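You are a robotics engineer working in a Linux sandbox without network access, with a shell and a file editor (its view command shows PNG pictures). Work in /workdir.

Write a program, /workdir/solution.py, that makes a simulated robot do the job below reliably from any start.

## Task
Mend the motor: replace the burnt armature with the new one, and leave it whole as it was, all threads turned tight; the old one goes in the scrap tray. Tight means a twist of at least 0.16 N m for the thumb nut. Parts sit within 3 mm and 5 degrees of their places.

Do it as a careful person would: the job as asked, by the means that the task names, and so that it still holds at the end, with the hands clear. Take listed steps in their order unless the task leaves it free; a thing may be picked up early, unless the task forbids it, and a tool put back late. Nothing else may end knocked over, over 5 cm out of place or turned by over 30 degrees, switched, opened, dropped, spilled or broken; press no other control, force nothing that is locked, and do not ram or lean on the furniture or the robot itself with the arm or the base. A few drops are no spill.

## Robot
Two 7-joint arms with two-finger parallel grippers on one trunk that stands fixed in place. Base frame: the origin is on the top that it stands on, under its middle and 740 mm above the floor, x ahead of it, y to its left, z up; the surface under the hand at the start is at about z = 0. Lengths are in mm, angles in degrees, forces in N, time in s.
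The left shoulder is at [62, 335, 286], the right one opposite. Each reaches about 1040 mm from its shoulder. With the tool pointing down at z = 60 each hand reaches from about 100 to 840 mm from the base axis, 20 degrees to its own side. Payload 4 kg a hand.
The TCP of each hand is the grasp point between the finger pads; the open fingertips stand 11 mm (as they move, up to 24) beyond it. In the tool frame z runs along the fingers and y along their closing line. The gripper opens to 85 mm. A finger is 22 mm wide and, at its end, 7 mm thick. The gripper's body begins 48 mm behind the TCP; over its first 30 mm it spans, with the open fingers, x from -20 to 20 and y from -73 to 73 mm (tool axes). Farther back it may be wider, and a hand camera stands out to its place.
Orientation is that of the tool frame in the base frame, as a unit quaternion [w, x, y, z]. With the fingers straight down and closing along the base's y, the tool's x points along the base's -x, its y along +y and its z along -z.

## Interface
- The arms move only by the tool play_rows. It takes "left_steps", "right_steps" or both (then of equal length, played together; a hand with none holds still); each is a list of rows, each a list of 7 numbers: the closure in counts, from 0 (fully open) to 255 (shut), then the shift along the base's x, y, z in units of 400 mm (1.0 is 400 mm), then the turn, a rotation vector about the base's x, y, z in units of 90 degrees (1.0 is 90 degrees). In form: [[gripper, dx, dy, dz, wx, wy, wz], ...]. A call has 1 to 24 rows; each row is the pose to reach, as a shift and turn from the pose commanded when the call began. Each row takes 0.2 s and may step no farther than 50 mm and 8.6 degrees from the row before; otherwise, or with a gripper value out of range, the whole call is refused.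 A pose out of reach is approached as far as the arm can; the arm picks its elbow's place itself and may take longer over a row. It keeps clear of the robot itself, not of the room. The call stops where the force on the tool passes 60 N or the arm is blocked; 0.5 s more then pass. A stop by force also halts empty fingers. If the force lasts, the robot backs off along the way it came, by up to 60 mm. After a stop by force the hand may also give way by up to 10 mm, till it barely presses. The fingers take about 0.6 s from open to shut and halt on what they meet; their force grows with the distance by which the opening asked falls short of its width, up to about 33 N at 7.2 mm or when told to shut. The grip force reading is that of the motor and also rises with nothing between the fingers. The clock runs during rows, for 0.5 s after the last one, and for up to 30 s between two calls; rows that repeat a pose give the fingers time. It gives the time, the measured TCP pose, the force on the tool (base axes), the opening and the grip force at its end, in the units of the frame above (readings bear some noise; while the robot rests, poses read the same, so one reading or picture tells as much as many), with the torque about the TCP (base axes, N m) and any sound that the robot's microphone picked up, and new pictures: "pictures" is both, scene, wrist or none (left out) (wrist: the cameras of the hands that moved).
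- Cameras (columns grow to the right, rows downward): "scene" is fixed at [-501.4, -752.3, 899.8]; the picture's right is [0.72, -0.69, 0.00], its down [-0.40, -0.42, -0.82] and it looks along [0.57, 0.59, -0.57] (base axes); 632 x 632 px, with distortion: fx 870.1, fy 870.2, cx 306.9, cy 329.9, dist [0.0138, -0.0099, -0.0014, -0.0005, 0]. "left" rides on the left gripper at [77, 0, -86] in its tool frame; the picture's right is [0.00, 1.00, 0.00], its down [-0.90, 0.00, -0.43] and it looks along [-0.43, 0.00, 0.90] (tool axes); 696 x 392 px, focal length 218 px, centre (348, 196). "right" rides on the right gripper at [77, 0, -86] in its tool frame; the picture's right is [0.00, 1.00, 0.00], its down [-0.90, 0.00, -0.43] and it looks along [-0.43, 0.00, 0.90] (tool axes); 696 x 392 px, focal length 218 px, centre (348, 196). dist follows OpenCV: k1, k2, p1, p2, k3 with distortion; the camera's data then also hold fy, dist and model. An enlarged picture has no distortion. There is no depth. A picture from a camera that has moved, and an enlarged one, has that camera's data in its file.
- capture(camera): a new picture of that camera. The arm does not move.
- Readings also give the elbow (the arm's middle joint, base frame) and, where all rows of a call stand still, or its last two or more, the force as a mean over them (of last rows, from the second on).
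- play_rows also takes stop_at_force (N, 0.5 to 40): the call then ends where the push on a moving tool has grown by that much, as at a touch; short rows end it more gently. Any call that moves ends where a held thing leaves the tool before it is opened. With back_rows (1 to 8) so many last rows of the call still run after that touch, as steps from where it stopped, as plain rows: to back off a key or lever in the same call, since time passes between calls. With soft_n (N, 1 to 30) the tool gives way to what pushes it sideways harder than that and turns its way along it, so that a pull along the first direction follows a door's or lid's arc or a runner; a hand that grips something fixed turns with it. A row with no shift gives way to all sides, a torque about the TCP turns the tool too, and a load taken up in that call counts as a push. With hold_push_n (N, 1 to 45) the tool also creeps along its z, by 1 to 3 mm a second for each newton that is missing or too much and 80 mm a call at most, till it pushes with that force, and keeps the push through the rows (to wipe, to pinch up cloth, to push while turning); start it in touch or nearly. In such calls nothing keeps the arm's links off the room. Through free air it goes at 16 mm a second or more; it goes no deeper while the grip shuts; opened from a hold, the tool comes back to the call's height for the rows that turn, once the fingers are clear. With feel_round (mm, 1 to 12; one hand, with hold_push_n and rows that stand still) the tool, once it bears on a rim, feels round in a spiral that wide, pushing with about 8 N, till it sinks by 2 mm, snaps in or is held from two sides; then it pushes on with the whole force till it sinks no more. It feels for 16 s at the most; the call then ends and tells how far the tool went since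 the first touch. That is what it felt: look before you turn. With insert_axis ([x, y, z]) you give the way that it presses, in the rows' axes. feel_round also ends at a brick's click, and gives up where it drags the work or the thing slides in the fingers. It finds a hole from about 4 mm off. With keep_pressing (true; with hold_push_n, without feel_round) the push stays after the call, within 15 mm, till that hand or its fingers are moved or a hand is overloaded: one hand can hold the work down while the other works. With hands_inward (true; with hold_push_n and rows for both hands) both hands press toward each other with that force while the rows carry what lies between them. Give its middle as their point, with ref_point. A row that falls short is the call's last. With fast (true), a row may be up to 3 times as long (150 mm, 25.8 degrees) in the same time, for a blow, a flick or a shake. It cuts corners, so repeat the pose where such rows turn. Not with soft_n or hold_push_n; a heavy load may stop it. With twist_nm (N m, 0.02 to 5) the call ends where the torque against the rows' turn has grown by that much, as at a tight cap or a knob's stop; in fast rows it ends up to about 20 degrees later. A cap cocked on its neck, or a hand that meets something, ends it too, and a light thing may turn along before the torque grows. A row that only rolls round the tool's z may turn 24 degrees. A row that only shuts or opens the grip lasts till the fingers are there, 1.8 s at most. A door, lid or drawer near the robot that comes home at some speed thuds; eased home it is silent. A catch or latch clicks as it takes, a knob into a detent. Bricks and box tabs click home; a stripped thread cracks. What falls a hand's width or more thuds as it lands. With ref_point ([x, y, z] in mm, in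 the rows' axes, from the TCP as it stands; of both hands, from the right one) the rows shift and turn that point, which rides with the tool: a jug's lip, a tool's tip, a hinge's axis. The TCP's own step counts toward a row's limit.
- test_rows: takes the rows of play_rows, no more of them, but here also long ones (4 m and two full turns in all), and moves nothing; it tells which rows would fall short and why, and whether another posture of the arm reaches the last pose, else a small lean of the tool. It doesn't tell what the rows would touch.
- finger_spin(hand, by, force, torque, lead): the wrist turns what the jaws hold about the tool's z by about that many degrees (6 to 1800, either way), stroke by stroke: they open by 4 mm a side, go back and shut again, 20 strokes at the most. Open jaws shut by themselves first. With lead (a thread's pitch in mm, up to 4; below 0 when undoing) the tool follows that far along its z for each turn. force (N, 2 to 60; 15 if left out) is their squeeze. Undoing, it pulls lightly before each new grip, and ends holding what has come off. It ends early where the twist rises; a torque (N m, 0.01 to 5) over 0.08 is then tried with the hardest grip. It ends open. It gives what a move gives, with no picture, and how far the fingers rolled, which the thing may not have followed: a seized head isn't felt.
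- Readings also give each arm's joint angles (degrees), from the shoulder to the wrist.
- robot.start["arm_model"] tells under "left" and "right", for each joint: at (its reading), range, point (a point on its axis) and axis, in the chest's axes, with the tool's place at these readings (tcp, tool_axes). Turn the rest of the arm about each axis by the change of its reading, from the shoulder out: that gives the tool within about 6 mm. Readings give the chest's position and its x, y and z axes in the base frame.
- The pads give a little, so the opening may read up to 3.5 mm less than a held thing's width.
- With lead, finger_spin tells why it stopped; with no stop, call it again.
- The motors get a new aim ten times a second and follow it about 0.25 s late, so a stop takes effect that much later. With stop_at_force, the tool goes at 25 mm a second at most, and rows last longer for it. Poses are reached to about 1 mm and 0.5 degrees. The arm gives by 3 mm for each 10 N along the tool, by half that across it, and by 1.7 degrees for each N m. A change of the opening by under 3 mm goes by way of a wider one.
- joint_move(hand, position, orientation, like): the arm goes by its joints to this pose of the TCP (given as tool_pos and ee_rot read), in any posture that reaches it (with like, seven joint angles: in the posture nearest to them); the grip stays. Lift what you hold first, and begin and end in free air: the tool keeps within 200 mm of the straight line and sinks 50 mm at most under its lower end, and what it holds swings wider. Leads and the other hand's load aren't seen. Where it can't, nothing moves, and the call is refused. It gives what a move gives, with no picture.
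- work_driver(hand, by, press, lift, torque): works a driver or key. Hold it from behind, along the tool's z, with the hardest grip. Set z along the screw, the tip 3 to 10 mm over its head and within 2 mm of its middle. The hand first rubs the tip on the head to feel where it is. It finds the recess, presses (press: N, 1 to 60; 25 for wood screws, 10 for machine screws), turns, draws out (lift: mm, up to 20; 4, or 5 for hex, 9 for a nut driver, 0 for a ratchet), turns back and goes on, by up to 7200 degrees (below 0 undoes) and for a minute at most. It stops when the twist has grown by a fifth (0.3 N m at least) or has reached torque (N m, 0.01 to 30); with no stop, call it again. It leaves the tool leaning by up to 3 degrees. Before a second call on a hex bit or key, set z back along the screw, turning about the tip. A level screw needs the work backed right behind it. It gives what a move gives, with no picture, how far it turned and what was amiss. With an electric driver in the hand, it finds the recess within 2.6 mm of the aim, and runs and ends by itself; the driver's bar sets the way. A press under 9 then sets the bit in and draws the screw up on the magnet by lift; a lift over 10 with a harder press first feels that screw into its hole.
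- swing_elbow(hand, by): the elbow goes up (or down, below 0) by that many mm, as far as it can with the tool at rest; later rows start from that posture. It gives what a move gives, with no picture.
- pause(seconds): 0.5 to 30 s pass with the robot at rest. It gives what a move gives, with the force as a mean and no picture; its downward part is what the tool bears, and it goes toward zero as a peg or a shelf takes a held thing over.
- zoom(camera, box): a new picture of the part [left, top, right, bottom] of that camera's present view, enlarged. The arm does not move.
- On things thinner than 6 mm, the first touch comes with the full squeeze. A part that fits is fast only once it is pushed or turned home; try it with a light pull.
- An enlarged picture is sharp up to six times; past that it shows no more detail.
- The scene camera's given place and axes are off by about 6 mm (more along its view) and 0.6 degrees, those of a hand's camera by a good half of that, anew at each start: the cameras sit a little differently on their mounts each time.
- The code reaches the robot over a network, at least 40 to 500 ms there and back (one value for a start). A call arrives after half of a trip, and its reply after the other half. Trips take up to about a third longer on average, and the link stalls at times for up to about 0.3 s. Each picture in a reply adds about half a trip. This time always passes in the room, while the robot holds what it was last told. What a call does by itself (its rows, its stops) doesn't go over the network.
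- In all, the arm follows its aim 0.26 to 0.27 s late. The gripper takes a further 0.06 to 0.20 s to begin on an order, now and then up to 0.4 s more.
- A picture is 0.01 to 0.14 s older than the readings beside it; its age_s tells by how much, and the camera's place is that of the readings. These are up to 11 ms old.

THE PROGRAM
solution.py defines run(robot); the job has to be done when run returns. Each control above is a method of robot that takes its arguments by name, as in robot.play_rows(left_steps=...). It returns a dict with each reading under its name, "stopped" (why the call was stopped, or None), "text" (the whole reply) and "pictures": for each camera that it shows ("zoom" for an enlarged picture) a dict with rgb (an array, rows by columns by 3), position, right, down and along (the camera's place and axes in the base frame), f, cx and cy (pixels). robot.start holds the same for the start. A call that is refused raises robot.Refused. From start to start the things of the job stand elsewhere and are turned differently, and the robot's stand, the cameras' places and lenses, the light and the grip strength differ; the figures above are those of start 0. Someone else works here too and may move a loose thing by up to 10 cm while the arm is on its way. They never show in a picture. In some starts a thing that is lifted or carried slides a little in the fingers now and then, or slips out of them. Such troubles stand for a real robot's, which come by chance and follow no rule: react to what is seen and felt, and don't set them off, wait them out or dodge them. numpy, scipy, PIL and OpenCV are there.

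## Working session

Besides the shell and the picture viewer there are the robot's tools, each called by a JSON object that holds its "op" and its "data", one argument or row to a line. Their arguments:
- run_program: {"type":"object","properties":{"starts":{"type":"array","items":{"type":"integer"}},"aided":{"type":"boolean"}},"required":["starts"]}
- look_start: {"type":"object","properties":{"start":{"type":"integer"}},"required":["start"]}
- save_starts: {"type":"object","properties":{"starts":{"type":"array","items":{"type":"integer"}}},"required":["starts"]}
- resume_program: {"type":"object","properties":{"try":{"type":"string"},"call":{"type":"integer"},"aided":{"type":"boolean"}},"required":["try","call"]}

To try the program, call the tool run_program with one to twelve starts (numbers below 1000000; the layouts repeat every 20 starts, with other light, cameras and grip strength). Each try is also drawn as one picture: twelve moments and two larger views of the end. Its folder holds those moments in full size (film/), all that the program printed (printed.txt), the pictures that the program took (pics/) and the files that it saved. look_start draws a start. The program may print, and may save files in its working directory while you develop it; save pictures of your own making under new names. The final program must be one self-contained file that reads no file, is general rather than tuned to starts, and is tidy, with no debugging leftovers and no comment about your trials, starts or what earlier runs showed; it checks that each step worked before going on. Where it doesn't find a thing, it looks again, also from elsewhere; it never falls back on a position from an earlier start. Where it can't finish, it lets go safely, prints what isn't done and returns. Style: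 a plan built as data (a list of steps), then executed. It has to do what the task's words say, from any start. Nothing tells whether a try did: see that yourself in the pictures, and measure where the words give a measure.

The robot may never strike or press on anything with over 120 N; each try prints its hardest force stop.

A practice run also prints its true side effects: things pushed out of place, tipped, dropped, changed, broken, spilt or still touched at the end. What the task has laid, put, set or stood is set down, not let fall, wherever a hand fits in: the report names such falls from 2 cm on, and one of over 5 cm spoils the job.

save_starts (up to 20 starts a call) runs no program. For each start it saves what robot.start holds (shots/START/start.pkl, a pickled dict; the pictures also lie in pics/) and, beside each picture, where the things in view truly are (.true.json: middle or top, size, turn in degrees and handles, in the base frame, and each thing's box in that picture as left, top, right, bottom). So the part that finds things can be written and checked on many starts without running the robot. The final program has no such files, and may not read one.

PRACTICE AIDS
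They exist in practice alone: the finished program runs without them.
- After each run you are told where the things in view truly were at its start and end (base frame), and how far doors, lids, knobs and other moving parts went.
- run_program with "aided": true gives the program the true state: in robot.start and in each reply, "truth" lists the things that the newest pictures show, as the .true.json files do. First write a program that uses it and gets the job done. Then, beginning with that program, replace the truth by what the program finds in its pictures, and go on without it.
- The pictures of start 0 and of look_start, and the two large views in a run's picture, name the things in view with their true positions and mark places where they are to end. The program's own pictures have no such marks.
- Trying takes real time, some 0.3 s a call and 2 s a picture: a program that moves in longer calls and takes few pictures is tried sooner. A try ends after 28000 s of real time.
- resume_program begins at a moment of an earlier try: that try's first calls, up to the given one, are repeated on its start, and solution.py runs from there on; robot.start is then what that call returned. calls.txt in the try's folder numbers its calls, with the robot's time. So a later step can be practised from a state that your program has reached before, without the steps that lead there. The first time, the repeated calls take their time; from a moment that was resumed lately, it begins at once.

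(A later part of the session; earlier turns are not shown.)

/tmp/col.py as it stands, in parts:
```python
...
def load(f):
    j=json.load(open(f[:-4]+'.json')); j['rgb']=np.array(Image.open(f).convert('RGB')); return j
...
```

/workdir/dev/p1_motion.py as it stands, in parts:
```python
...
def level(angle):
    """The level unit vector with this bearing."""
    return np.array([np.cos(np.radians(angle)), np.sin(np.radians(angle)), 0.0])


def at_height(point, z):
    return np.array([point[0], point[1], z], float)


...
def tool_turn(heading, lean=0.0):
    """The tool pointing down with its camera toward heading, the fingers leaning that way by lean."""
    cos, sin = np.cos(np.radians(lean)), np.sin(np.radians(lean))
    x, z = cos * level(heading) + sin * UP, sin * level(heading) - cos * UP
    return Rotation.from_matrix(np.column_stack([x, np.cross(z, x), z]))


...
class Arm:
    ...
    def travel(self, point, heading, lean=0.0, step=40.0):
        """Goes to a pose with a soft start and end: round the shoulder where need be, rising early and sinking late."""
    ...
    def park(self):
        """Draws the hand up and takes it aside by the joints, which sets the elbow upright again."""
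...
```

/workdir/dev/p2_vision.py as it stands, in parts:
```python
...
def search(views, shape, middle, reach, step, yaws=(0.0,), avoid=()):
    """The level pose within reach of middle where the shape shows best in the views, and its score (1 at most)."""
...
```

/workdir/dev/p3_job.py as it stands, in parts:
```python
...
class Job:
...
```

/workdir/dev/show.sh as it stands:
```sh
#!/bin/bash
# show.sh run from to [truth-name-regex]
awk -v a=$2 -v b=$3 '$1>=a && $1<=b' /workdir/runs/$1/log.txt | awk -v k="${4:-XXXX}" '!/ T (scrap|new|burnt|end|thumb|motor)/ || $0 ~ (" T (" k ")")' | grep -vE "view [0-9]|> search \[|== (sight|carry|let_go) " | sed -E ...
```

View /workdir/runs/049_start123/film.png

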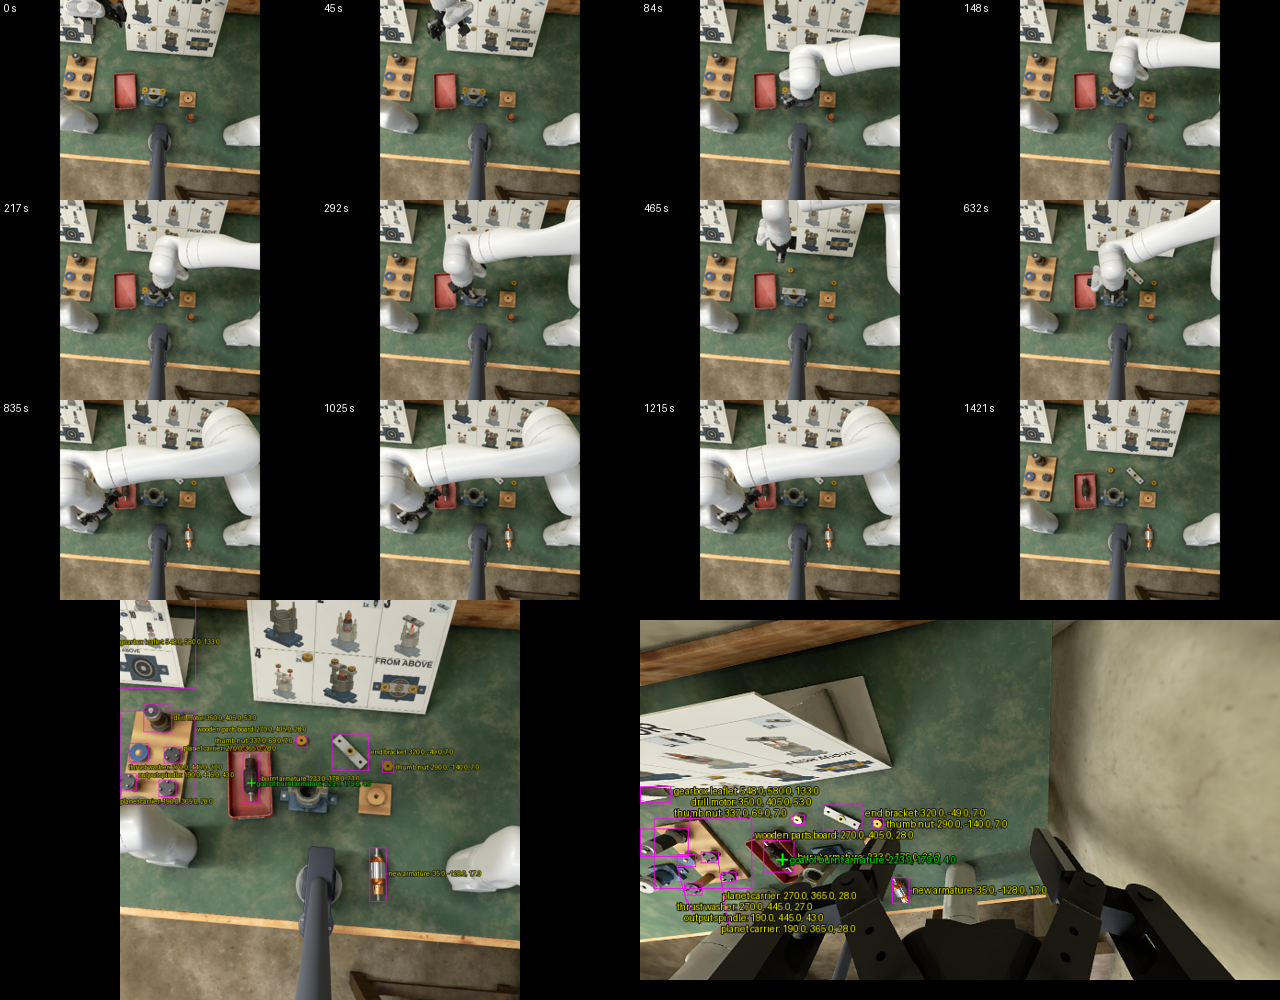

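```bash
cd /workdir && dev/show.sh 049_start117 250 345 "end" | grep -vE "> agree|> askew|== (best_grip|pushes|recover|back_off|take|seat|roll_over|reach_round)|!! (take|seat|roll_over|reach_round)" | sed -E 's/ T \[[^]]*\]//' | cut -c1-150 | head -110
```

```text
 250 682.7 r 1 [199.7, 40.6, 211.2] F [-0.3, -0.5, -2.5] gap 22.3 37.6 J [33, 26, -51, 103, 22, 62, -2] 
 250 682.7 T end bracket [411, -1, 7] -73.0 180
 251 688.2 r 24 10 [200.1, 42, 141.1] F [-0.4, 0.6, -2.6] gap 22.3 37.3 J [37, 32, -47, 109, 30, 51, -8] 
 251 688.2 T end bracket [411, -1, 7] -73.0 180
 252 690.4 r 6 10 [200.2, 41.1, 128.2] F [-0.2, 1.1, -3.6] gap 22.3 37.9 J [38, 33, -45, 110, 31, 49, -9] stopped in row 6 (right hand): the force on 
 252 690.4 T end bracket [411, -1, 7] -73.0 180
 253 691.5 r 1 [199.6, 40.4, 128.4] F [-0.3, -0.3, -0.4] gap 34.9 0.1 J [38, 33, -45, 110, 31, 49, -9] 
 253 691.5 T end bracket [411, -1, 7] -73.0 180
 254 693.6 r 7 [200.3, 40.6, 189.9] F [-0.6, -0.3, -0.7] gap 34.9 0.0 J [34, 28, -50, 105, 25, 58, -4] 
 254 693.6 T end bracket [411, -1, 7] -73.0 180
 254 693.6 == check_seat ['right', 'new armature']
 255 693.6 T end bracket [411, -1, 7] -73.0 180
 255 693.6 #### STEP put the end bracket on
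 255 693.6 == approach ['end bracket']
 256 696.3 r 8 [410.7, -1.2, 187.1] F [-0.1, 0, -0.3] gap 42.0 0.1 J [13, 40, -52, 89, 33, 68, 37] 
 256 696.3 T end bracket [411, -1, 7] -73.0 180
 257 696.3 T end bracket [411, -1, 7] -73.0 180
 258 697.5 r 1 [410.2, 0.4, 188.7] F [0.6, 0, 0] gap 42.0 0.1 J [13, 40, -52, 89, 33, 68, 37] 
 258 697.5 T end bracket [411, -1, 7] -73.0 180
 258 697.5 == descend ['right', 'end bracket', '']
 259 703.0 r 24 6.0 [411, -0.8, 94] F [-0.7, -0.5, 0.3] gap 42.0 0.0 J [16, 46, -45, 96, 39, 55, 32] 
 259 703.0 T end bracket [411, -1, 7] -73.0 180
 260 706.1 r 12 6.0 [409.9, -0.1, 48] F [-0.9, -1, 3.4] gap 42.0 0.1 J [18, 50, -42, 98, 43, 49, 29] 
 260 706.1 T end bracket [411, -1, 7] -73.0 180
 261 706.1 T end bracket [411, -1, 7] -73.0 180
 261 706.1 == descend ['right', 'end bracket', '']
 262 707.7 r 5 6.0 [409.7, -0.3, 43.7] F [1.4, 0.5, 0.1] gap 42.0 0.1 J [18, 51, -42, 98, 44, 49, 28] stopped in row 3 (right hand): the force on the 
 262 707.7 T end bracket [411, -1, 7] -73.0 180
 262 707.7 !! descend Setback('the hand met something at the end bracket')
 263 711.4 r 15 [411.8, -0.5, 190.2] F [-0.3, -0.2, -0.4] gap 42.0 0.0 J [13, 39, -51, 88, 32, 68, 37] 
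 263 711.4 T end bracket [411, -1, 7] -73.0 180
 264 712.3 r 1 [411.2, 0.4, 221.2] F [0, 1.1, -0.2] gap 42.0 0.0 J [13, 37, -52, 85, 30, 72, 39] 
 264 712.3 T end bracket [411, -1, 7] -73.0 180
 265 714.0 r 5 [410.6, 0.8, 300.3] F [0.3, -0.1, 0.4] gap 42.0 0.0 J [14, 33, -53, 75, 26, 84, 43] 
 265 714.0 T end bracket [411, -1, 7] -73.0 180
 265 714.0 == push_clear ['end bracket']
 265 714.0 push -22.2 left 195 -20 [420.5, -66.7, 26.7] [401.6, 3.9, 26.7]
 266 717.4 r 5 [410.8, 0.5, 380.2] F [0.2, 0, 0.1] gap 42.0 0.0 J [16, 32, -55, 62, 26, 98, 45] 
 266 717.4 T end bracket [411, -1, 7] -73.0 180
 267 720.8 joint r 0 [463.7, -401.7, 379.6] F [-0.2, -0.3, 0.6] gap 42.0 0.0 J [-11, 13, -1, 78, 0, 89, 0] 
 267 720.8 T end bracket [411, -1, 7] -73.0 180
 268 726.3 l 24 [440.5, 23.1, 243.8] F [-0.6, -0.2, -0.1] gap 0.0 30.9 J [30, 31, -31, 84, 33, 74, 69] 
 268 726.3 T end bracket [411, -1, 7] -73.0 180
 269 728.4 l 7 [421, -67.4, 191.1] F [-0.5, -0.8, -0.4] gap 0.0 30.6 J [38, 37, -34, 87, 44, 65, 78] 
 269 728.4 T end bracket [411, -1, 7] -73.0 180
 270 733.9 l 24 5.0 [419.6, -66.8, 93.5] F [-0.1, 1.3, 0.2] gap 0.0 30.1 J [41, 44, -29, 93, 52, 54, 68] 
 270 733.9 T end bracket [411, -1, 7] -73.0 180
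 271 738.0 l 17 5.0 [419.8, -67.5, 26.1] F [-0.1, 0.1, -0.2] gap 0.0 30.6 J [44, 51, -24, 95, 57, 47, 62] 
 271 738.0 T end bracket [411, -1, 7] -73.0 180
 272 742.5 l 19 10.0 [401.7, 3.8, 26.1] F [-0.1, -1.3, 2.2] gap 0.0 30.6 J [41, 45, -21, 110, 64, 38, 54] 
 272 742.5 T end bracket [395, 65, 7] -77.0 180
 273 743.4 l 1 [401.5, 1.8, 26.2] F [-0.1, 0.3, 1.2] gap 0.0 30.8 J [42, 45, -21, 110, 63, 39, 54] 
 273 743.4 T end bracket [395, 65, 7] -77.0 180
 274 747.5 l 17 [401.6, 1.4, 189.4] F [-1.2, 0.3, -0.3] gap 0.0 30.6 J [33, 29, -34, 101, 43, 58, 78] 
 274 747.5 T end bracket [395, 65, 7] -77.0 180
 275 748.6 l 1 [401.6, 1.3, 189.3] F [0, -0.5, 0] gap 34.4 0.1 J [33, 29, -34, 101, 43, 58, 78] 
 275 748.6 T end bracket [395, 65, 7] -77.0 180
 276 749.5 l 1 [402.3, 1.9, 220] F [-0.2, -0.1, 0] gap 34.4 0.1 J [31, 27, -35, 98, 40, 62, 81] 
 276 749.5 T end bracket [395, 65, 7] -77.0 180
 277 751.2 l 5 [401.9, 1.2, 299.9] F [0.3, 0.8, -0.2] gap 34.4 0.1 J [18, 29, -43, 77, 20, 81, 105] 
 277 751.2 T end bracket [395, 65, 7] -77.0 180
 277 751.2 == find ['end bracket']
 278 752.9 l 5 [402.2, 1, 378.8] F [-1, 0.4, 0.5] gap 34.4 0.1 J [20, 28, -43, 64, 19, 95, 107] 
 278 752.9 T end bracket [395, 65, 7] -77.0 180
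 279 759.2 joint l 0 [463.6, 401.6, 379.9] F [0.8, -0.4, 0.4] gap 34.4 0.0 J [-10, 13, 0, 78, -0, 89, 0] 
 279 759.2 T end bracket [395, 65, 7] -77.0 180
 280 763.1 r 16 [410.3, 1.6, 300.4] F [0.1, -0.8, -0.4] gap 85.2 0.1 J [32, 26, -18, 76, 8, 80, -37] 
 280 763.1 T end bracket [395, 65, 7] -77.0 180
 281 763.1 T end bracket [395, 65, 7] -77.0 180
 282 766.3 r 11 [410.2, -0.4, 300.1] F [-0.6, 0.1, -0.4] gap 85.2 0.0 J [24, 27, -31, 76, 14, 80, 18] 
 282 766.3 T end bracket [395, 65, 7] -77.0 180
 283 766.3 T end bracket [395, 65, 7] -77.0 180
 284 770.5 r 5 [411.6, -1.3, 380.4] F [-0.3, 0, 0.2] gap 85.2 0.1 J [26, 27, -31, 62, 14, 95, 20] 
 284 770.5 T end bracket [395, 65, 7] -77.0 180
 285 773.1 joint r 0 [463.4, -401.8, 380.1] F [0.3, -0.2, 0.1] gap 85.2 0.0 J [-12, 13, -2, 78, 0, 89, 0] 
 285 773.1 T end bracket [395, 65, 7] -77.0 180
 286 775.9 r 10 [309.2, -250, 340.4] F [0, -0.3, 0.1] gap 85.2 0.0 J [2, -6, -14, 106, -1, 80, -15] 
 286 775.9 T end bracket [395, 65, 7] -77.0 180
 287 775.9 T end bracket [395, 65, 7] -77.0 180
 288 778.5 r 8 [253, -50.4, 338.9] F [-0.3, -0.2, 0.3] gap 85.2 0.1 J [23, 6, -36, 95, 4, 80, -60] 
 288 778.5 T end bracket [395, 65, 7] -77.0 180
 289 778.5 T end bracket [395, 65, 7] -77.0 180
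 290 781.2 r 9 [252, 152.3, 341.2] F [0.3, 0.2, -0.7] gap 85.2 0.1 J [51, 33, -34, 60, 18, 92, -80] 
 290 781.2 T end bracket [395, 65, 7] -77.0 180
 291 781.2 T end bracket [395, 65, 7] -77.0 180
 292 813.6 r 6 [396.9, 65.7, 300.5] F [0.1, 0.5, 0.5] gap 85.2 0.0 J [30, 35, -38, 66, 20, 86, -44] 
 292 813.6 T end bracket [395, 65, 7] -77.0 180
 293 813.6 T end bracket [395, 65, 7] -77.0 180
 294 816.8 r 11 [394.9, 64.1, 299.4] F [0.2, -0.3, 0.5] gap 85.2 0.0 J [24, 38, -52, 67, 29, 87, 9] 
 294 816.8 T end bracket [395, 65, 7] -77.0 180
 295 816.8 T end bracket [395, 65, 7] -77.0 180
 295 816.8 found end bracket BRACKET_FLIPPED [394.9, 64.8, 0, 103.4, 0, 0]
 295 816.8 == approach ['end bracket']
 296 824.4 r 24 [394, 64.3, 203.1] F [-2.2, 1.3, -0.6] gap 41.5 0.1 J [40, 34, -16, 80, 10, 67, -124] 
 296 824.4 T end bracket [395, 65, 7] -77.0 180
 297 825.9 r 4 [395.2, 64.7, 189.5] F [1.4, 0, 0.9] gap 41.5 0.1 J [42, 35, -13, 81, 8, 65, -133] 
 297 825.9 T end bracket [395, 65, 7] -77.0 180
 298 825.9 T end bracket [395, 65, 7] -77.0 180
 299 827.1 r 1 [395.3, 64.6, 189.8] F [-0.7, 1.2, -0.2] gap 41.5 0.0 J [42, 35, -13, 81, 8, 65, -133] 
 299 827.1 T end bracket [395, 65, 7] -77.0 180
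 299 827.1 == descend ['right', 'end bracket', '']
 300 832.6 r 24 6.0 [394.1, 65.4, 94.1] F [1.3, -0.5, -0.7] gap 41.5 0.0 J [43, 42, -11, 88, 10, 51, -134] 
 300 832.6 T end bracket [395, 65, 7] -77.0 180
 301 836.0 r 12 6.0 [395.4, 64.4, 50] F [-0.8, 0.7, -0.1] gap 41.5 0.1 J [43, 46, -11, 90, 11, 45, -135] stopped in row 12 (right hand): the force on 
 301 836.0 T end bracket [395, 65, 7] -77.0 180
 301 836.0 !! descend Setback('the hand met something at the end bracket')
 302 839.5 r 14 [396, 63.9, 190.8] F [0, -0.7, -0.7] gap 41.5 0.1 J [42, 35, -12, 81, 7, 65, -132] 
 302 839.5 T end bracket [395, 65, 7] -77.0 180
 303 840.4 r 1 [396.7, 64.9, 222.3] F [-0.4, -0.1, -0.5] gap 41.5 0.0 J [42, 33, -14, 78, 8, 70, -132] 
 303 840.4 T end bracket [395, 65, 7] -77.0 180
```

View /workdir/runs/049_start117/film.png

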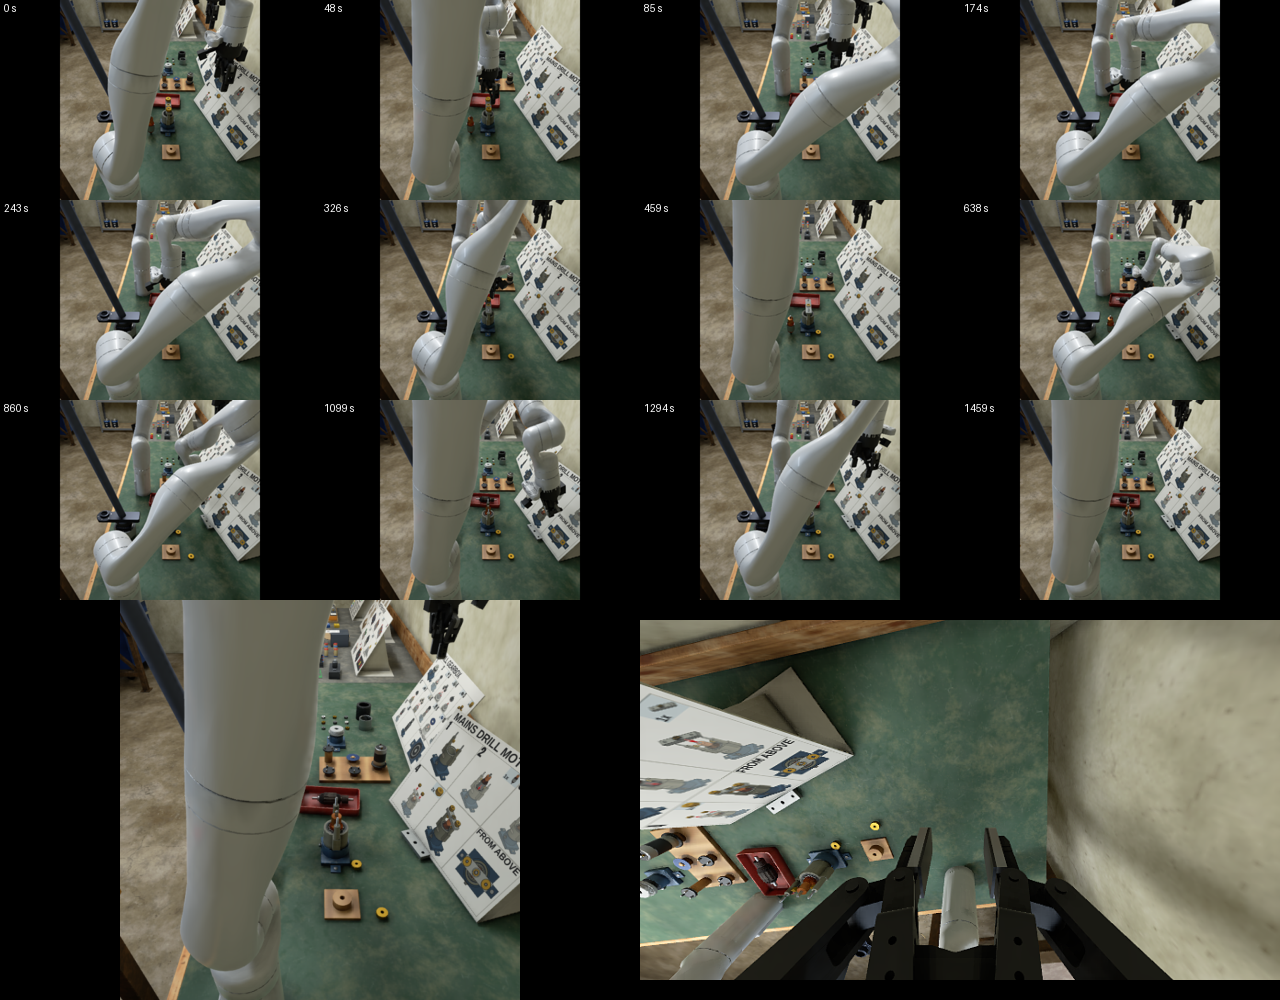

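```bash
cd /workdir && cat > dev/t_probe.py <<'EOF'

def run(robot):
    job = Job(robot); job.left.park(); job.right.park()
    arm = job.right
    arm.travel(np.array([260., 0, 340]), 60.)
    import re
    def probe(name, centre, ang, z, heading, lean, r0):
        pts = [at_height(np.array(centre) + r * level(ang), z) for r in np.linspace(r0, r0 - 200, 21)]
        turn = tool_turn(heading, lean)
        pts = [at_height(pts[0], max(z, 190))] + pts
        sw = (turn * arm.aim_turn.inv()).as_rotvec(degrees=True)
        rows = [[0, *((p - arm.aim) / 400).tolist(), *(sw / 90).tolist()] for p in pts]
        t = robot.test_rows(right_steps=rows)["text"]
        m = re.search(r"row (\d+): ([^;]*)", t)
        print(name, "ang", ang, "z", z, "h", heading, "lean", lean, "->", (r0 - 10 * (int(m.group(1)) - 2), m.group(2)[-22:]) if m else t[:60].replace("\n", " "))
    for ang in (-90, -45, -20):
        for z in (30, 190, 280):
            for h in (0, 90, 160):
                probe("other", (60, 330, 0), ang, z, h, 0, 280)
    for ang in (-20, 20, 50):
        for z in (30, 300):
            for h in (0, 90, 170):
                probe("trunk", (0, 0, 0), ang, z, h, 0, 220)
EOF
cat dev/p1_motion.py dev/p2_vision.py dev/p3_job.py dev/t_probe.py > solution.py
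```

```text
(no output)
```

{"op": "run_program", "data": {
  "starts": [117],
  "aided": true
}}

```text
start 117: the program ran to its end; ended at 29 s after 49 calls; force stops 0; side effects: none; picture: runs/050_start117/film.png
truly, at the start (base frame, mm): new armature middle [121.0, -12.0, 59.0], turned 2.0 degrees; end bracket middle [200.0, 40.0, 129.0], turned -90.0 degrees; thumb nut middle [200.0, 76.0, 139.0], turned -90.0 degrees; thumb nut middle [200.0, 4.0, 139.0], turned -90.0 degrees; burnt armature middle [200.0, 40.0, 75.0], turned -90.0 degrees; scrap tray top [189.0, 229.0, 4.0], turned -95.0 degrees; motor leaflet middle [507.0, 70.0, 133.0], turned -74.0 degrees; drill motor middle [350.0, 405.0, 53.0], turned 90.0 degrees; wooden armature block middle [210.0, -115.0, 14.0], turned -90.0 degrees; planet carrier middle [270.0, 365.0, 28.0], turned 140.0 degrees; thrust washer middle [270.0, 445.0, 27.0], turned 90.0 degrees; gearbox leaflet middle [549.0, 580.0, 133.0], turned -90.0 degrees; wooden parts board middle [270.0, 405.0, 28.0], turned -90.0 degrees; output spindle middle [190.0, 445.0, 43.0], turned 90.0 degrees; planet carrier middle [190.0, 365.0, 28.0], turned 115.0 degrees; scrap tray middle [189.0, 229.0, 14.0], turned -95.0 degrees
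truly, at the end (base frame, mm): new armature middle [121.0, -12.0, 59.0], turned 2.0 degrees; end bracket middle [200.0, 40.0, 129.0], turned -90.0 degrees; thumb nut middle [200.0, 76.0, 139.0], turned -90.0 degrees; thumb nut middle [200.0, 4.0, 139.0], turned -90.0 degrees; burnt armature middle [200.0, 40.0, 75.0], turned -90.0 degrees; scrap tray top [189.0, 229.0, 4.0], turned -95.0 degrees; drill motor middle [350.0, 405.0, 53.0], turned 90.0 degrees; wooden armature block middle [210.0, -115.0, 14.0], turned -90.0 degrees; gearbox leaflet middle [549.0, 580.0, 133.0], turned -90.0 degrees; motor leaflet middle [507.0, 70.0, 133.0], turned -74.0 degrees; planet carrier middle [270.0, 365.0, 28.0], turned 140.0 degrees; thrust washer middle [270.0, 445.0, 27.0], turned 90.0 degrees; scrap tray middle [189.0, 229.0, 14.0], turned -95.0 degrees; wooden parts board middle [270.0, 405.0, 28.0], turned -90.0 degrees; output spindle middle [190.0, 445.0, 43.0], turned 90.0 degrees; planet carrier middle [190.0, 365.0, 28.0], turned 115.0 degrees
 (130, 'uld meet the other arm')
other ang -90 z 280 h 90 lean 0 -> (90, 'uld meet the other arm')
other ang -90 z 280 h 160 lean 0 -> (130, 'uld meet the other arm')
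other ang -45 z 30 h 0 lean 0 -> (100, 'uld meet the other arm')
other ang -45 z 30 h 90 lean 0 -> (130, " meet the robot's body")
other ang -45 z 30 h 160 lean 0 -> (130, " meet the robot's body")
other ang -45 z 190 h 0 lean 0 -> (100, 'uld meet the other arm')
other ang -45 z 190 h 90 lean 0 -> (110, 'uld meet the other arm')
other ang -45 z 190 h 160 lean 0 -> (150, 'uld meet the other arm')
other ang -45 z 280 h 0 lean 0 -> (90, 'uld meet the other arm')
other ang -45 z 280 h 90 lean 0 -> (120, 'uld meet the other arm')
other ang -45 z 280 h 160 lean 0 -> (110, 'uld meet the other arm')
other ang -20 z 30 h 0 lean 0 -> (100, 'uld meet the other arm')
other ang -20 z 30 h 90 lean 0 -> (120, " meet the robot's body")
other ang -20 z 30 h 160 lean 0 -> (150, " meet the robot's body")
other ang -20 z 190 h 0 lean 0 -> (130, 'uld meet the other arm')
other ang -20 z 190 h 90 lean 0 -> (130, 'uld meet the other arm')
other ang -20 z 190 h 160 lean 0 -> (150, 'uld meet the other arm')
other ang -20 z 280 h 0 lean 0 -> (110, 'uld meet the other arm')
other ang -20 z 280 h 90 lean 0 -> (130, 'uld meet the other arm')
other ang -20 z 280 h 160 lean 0 -> (140, 'uld meet the other arm')
trunk ang -20 z 30 h 0 lean 0 -> (60, " meet the robot's body")
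trunk ang -20 z 30 h 90 lean 0 -> (100, " meet the robot's body")
trunk ang -20 z 30 h 170 lean 0 -> (100, " meet the robot's body")
trunk ang -20 z 300 h 0 lean 0 -> every row is in reach
trunk ang -20 z 300 h 90 lean 0 -> (30, " meet the robot's body")
trunk ang -20 z 300 h 170 lean 0 -> (30, " meet the robot's body")
trunk ang 20 z 30 h 0 lean 0 -> (60, " meet the robot's body")
trunk ang 20 z 30 h 90 lean 0 -> (100, " meet the robot's body")
trunk ang 20 z 30 h 170 lean 0 -> (80, " meet the robot's body")
trunk ang 20 z 300 h 0 lean 0 -> every row is in reach
trunk ang 20 z 300 h 90 lean 0 -> (30, " meet the robot's body")
trunk ang 20 z 300 h 170 lean 0 -> (30, " meet the robot's body")
trunk ang 50 z 30 h 0 lean 0 -> (90, " meet the robot's body")
trunk ang 50 z 30 h 90 lean 0 -> (80, " meet the robot's body")
trunk ang 50 z 30 h 170 lean 0 -> (90, " meet the robot's body")
trunk ang 50 z 300 h 0 lean 0 -> every row is in reach
trunk ang 50 z 300 h 90 lean 0 -> (30, " meet the robot's body")
trunk ang 50 z 300 h 170 lean 0 -> every row is in reach
```

```bash
cd /workdir && cat dev/ed.py && cat dev/lab.py | head -50 && cat dev/t_res.py && python3 - <<'EOF'
import json,glob
for s in range(20):
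    fs=glob.glob(f'shots/{s}/pics/*.true.json')
    seen=None
    for f in fs:
        d=json.load(open(f))
        d=d if isinstance(d,list) else d.get('things',d)
        for t in d:
            if t.get('name')=='new armature': seen=t.get('centre') or t.get('middle')
    print(s,seen,end='; ')
EOF
```

```text
class Ed:
    def __init__(s,p): s.p='/workdir/dev/'+p; s.s=open(s.p).read()
    def rep(s,a,b,n=1):
        assert s.s.count(a)==n,(s.s.count(a),a); s.s=s.s.replace(a,b)
    def between(s,a,b,new):
        i=s.s.index(a); j=s.s.index(b,i); s.s=s.s[:i]+new+s.s[j:]
    def save(s): open(s.p,'w').write(s.s)
import json,glob,pickle,sys,os
import numpy as np
from PIL import Image, ImageDraw
src=''.join(open('/workdir/dev/'+f).read() for f in ('p1_motion.py','p2_vision.py','p3_job.py') if os.path.exists('/workdir/dev/'+f))
exec(compile(src,'/workdir/solution.py','exec'),globals())
NOMINAL=np.r_[77,0,-86,Rotation.from_matrix(np.array([[0,1,0],[-0.9026,0,-0.4305],[-0.4305,0,0.9026]]).T).as_rotvec(degrees=True)]
class FakeArm:
    def __init__(s,side='right'): s.side=side; s.mount=NOMINAL.copy()
def mkview(f,arm,pos=None,quat=None):
    p=loadpic(f)
    if pos is None:
        arm.turn=Rotation.from_matrix(np.array([p[k] for k in('right','down','along')]).T)*Rotation.from_rotvec(NOMINAL[3:],degrees=True).inv()
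        arm.pos=np.array(p['position'])-arm.turn.apply(NOMINAL[:3])
    else: arm.pos,arm.turn=np.array(pos),Rotation.from_quat(quat)
    return View(p,arm)
def loadpic(f):
    j=json.load(open(f[:-4]+'.json')); j['rgb']=np.array(Image.open(f).convert('RGB')); return j
def draw(view,items,scale=1):
    im=Image.fromarray(np.clip(view.rgb,0,255).astype(np.uint8)); im=im.resize((int(im.width*scale),int(im.height*scale)),Image.LANCZOS); d=ImageDraw.Draw(im)
    for pose,edges in items:
        for u,v in (view.project(placed(pose,edges[:,:3]))+0.5)*scale: d.ellipse([u-1.2,v-1.2,u+.7,v+.7],fill=(255,0,255))
    return im
def sheet(ims,out,cols=2):
    w=max(i.width for i in ims);h=max(i.height for i in ims); W=Image.new('RGB',(w*cols,h*((len(ims)+cols-1)//cols)))
    for k,i in enumerate(ims): W.paste(i,(k%cols*w,k//cols*h))
    W.save(out)
def runviews(d):
    rec=pickle.load(open(d+'/views.pkl','rb')); fs=sorted(glob.glob(d+'/pics/*_zoom.png')); out=[]
    for (n,side,pos,q,mount),f in zip(rec,fs):
        A=FakeArm(side); A.mount=mount; v=mkview(f,A,pos,q); v.n=n; v.file=f; out.append(v)
    return out
np.set_printoptions(precision=2,suppress=True,linewidth=170)
def truth(s):
    out={}
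    for f in sorted(glob.glob(f'/workdir/shots/{s%20}/pics/*.true.json')):
        j=json.load(open(f))
        for t in (j if isinstance(j,list) else j.get('things',j)): out.setdefault(t['name'],t)
    return out
def scatter(sets,xl,yl,title,S=220):
    im=Image.new('RGB',(S,S),'white'); d=ImageDraw.Draw(im)
    fx=lambda x:(x-xl[0])/(xl[1]-xl[0])*S; fy=lambda y:S-(y-yl[0])/(yl[1]-yl[0])*S
    for g in np.arange(-2,2,.2): d.line([fx(g),0,fx(g),S],fill=(0,0,0) if abs(g)<1e-6 else (215,215,215)); d.line([0,fy(g),S,fy(g)],fill=(0,0,0) if abs(g)<1e-6 else (215,215,215))
    for x,y,c in sets:
        for a,b in zip(x,y):
            if np.isfinite(a+b): d.point((fx(a),fy(b)),fill=c)
    d.text((2,2),title,fill=(0,0,255)); d.rectangle([0,0,S-1,S-1],outline=(0,0,0)); return im

_CASES = {  # time: state, lost parts, first step, step to stop at
 553.1: ("036_start75/state_193", ["new"], "put the new armature in", "put the end bracket on"),
 732.3: ("043_start110/state_273", ["new"], "put the new armature in", "put the end bracket on"),
 904.2: ("043_start115/state_391", [], "put the end bracket on", "set the first nut on its stud"),
 557.9: ("043_start113/state_183", ["new"], "put the new armature in", "put the end bracket on"),
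}
def run(robot):
    t = robot.start["time"]; _RES = _CASES[min(_CASES, key=lambda k: abs(k - t))]
    job = _load_state(robot, "/workdir/runs/%s.pkl" % _RES[0]); b = job.bench
    for a in (job.left, job.right): a.aim, a.aim_turn, a.opening = a.pos, a.turn, a.gap
    for p in b.parts:
        if any(n in p.name for n in _RES[1]): p.lost = True
    b.heights[b.within(b.motor, 62)] = 1
    plan = job.plan(); names = [p[0] for p in plan]
    carry_out(robot, "recover", job.recover, job.back_off)
    for name, step, *arguments in plan[names.index(_RES[2]):names.index(_RES[3])]:
        print(name, carry_out(robot, name, partial(step, *arguments), job.recover))
0 [124.0, -171.0, 59.0]; 1 [227.0, -288.0, 59.0]; 2 [190.0, -197.0, 59.0]; 3 [115.0, -124.0, 59.0]; 4 [110.0, -174.0, 59.0]; 5 [191.0, -181.0, 59.0]; 6 [237.0, -160.0, 59.0]; 7 [296.0, -142.0, 59.0]; 8 [136.0, -11.0, 59.0]; 9 [272.0, -138.0, 59.0]; 10 [264.0, -124.0, 59.0]; 11 [142.0, -79.0, 59.0]; 12 [265.0, -119.0, 59.0]; 13 [131.0, -37.0, 59.0]; 14 [294.0, 8.0, 59.0]; 15 [307.0, -123.0, 59.0]; 16 [102.0, -130.0, 59.0]; 17 [121.0, -12.0, 59.0]; 18 [291.0, -125.0, 59.0]; 19 [141.0, -110.0, 59.0]; 
```

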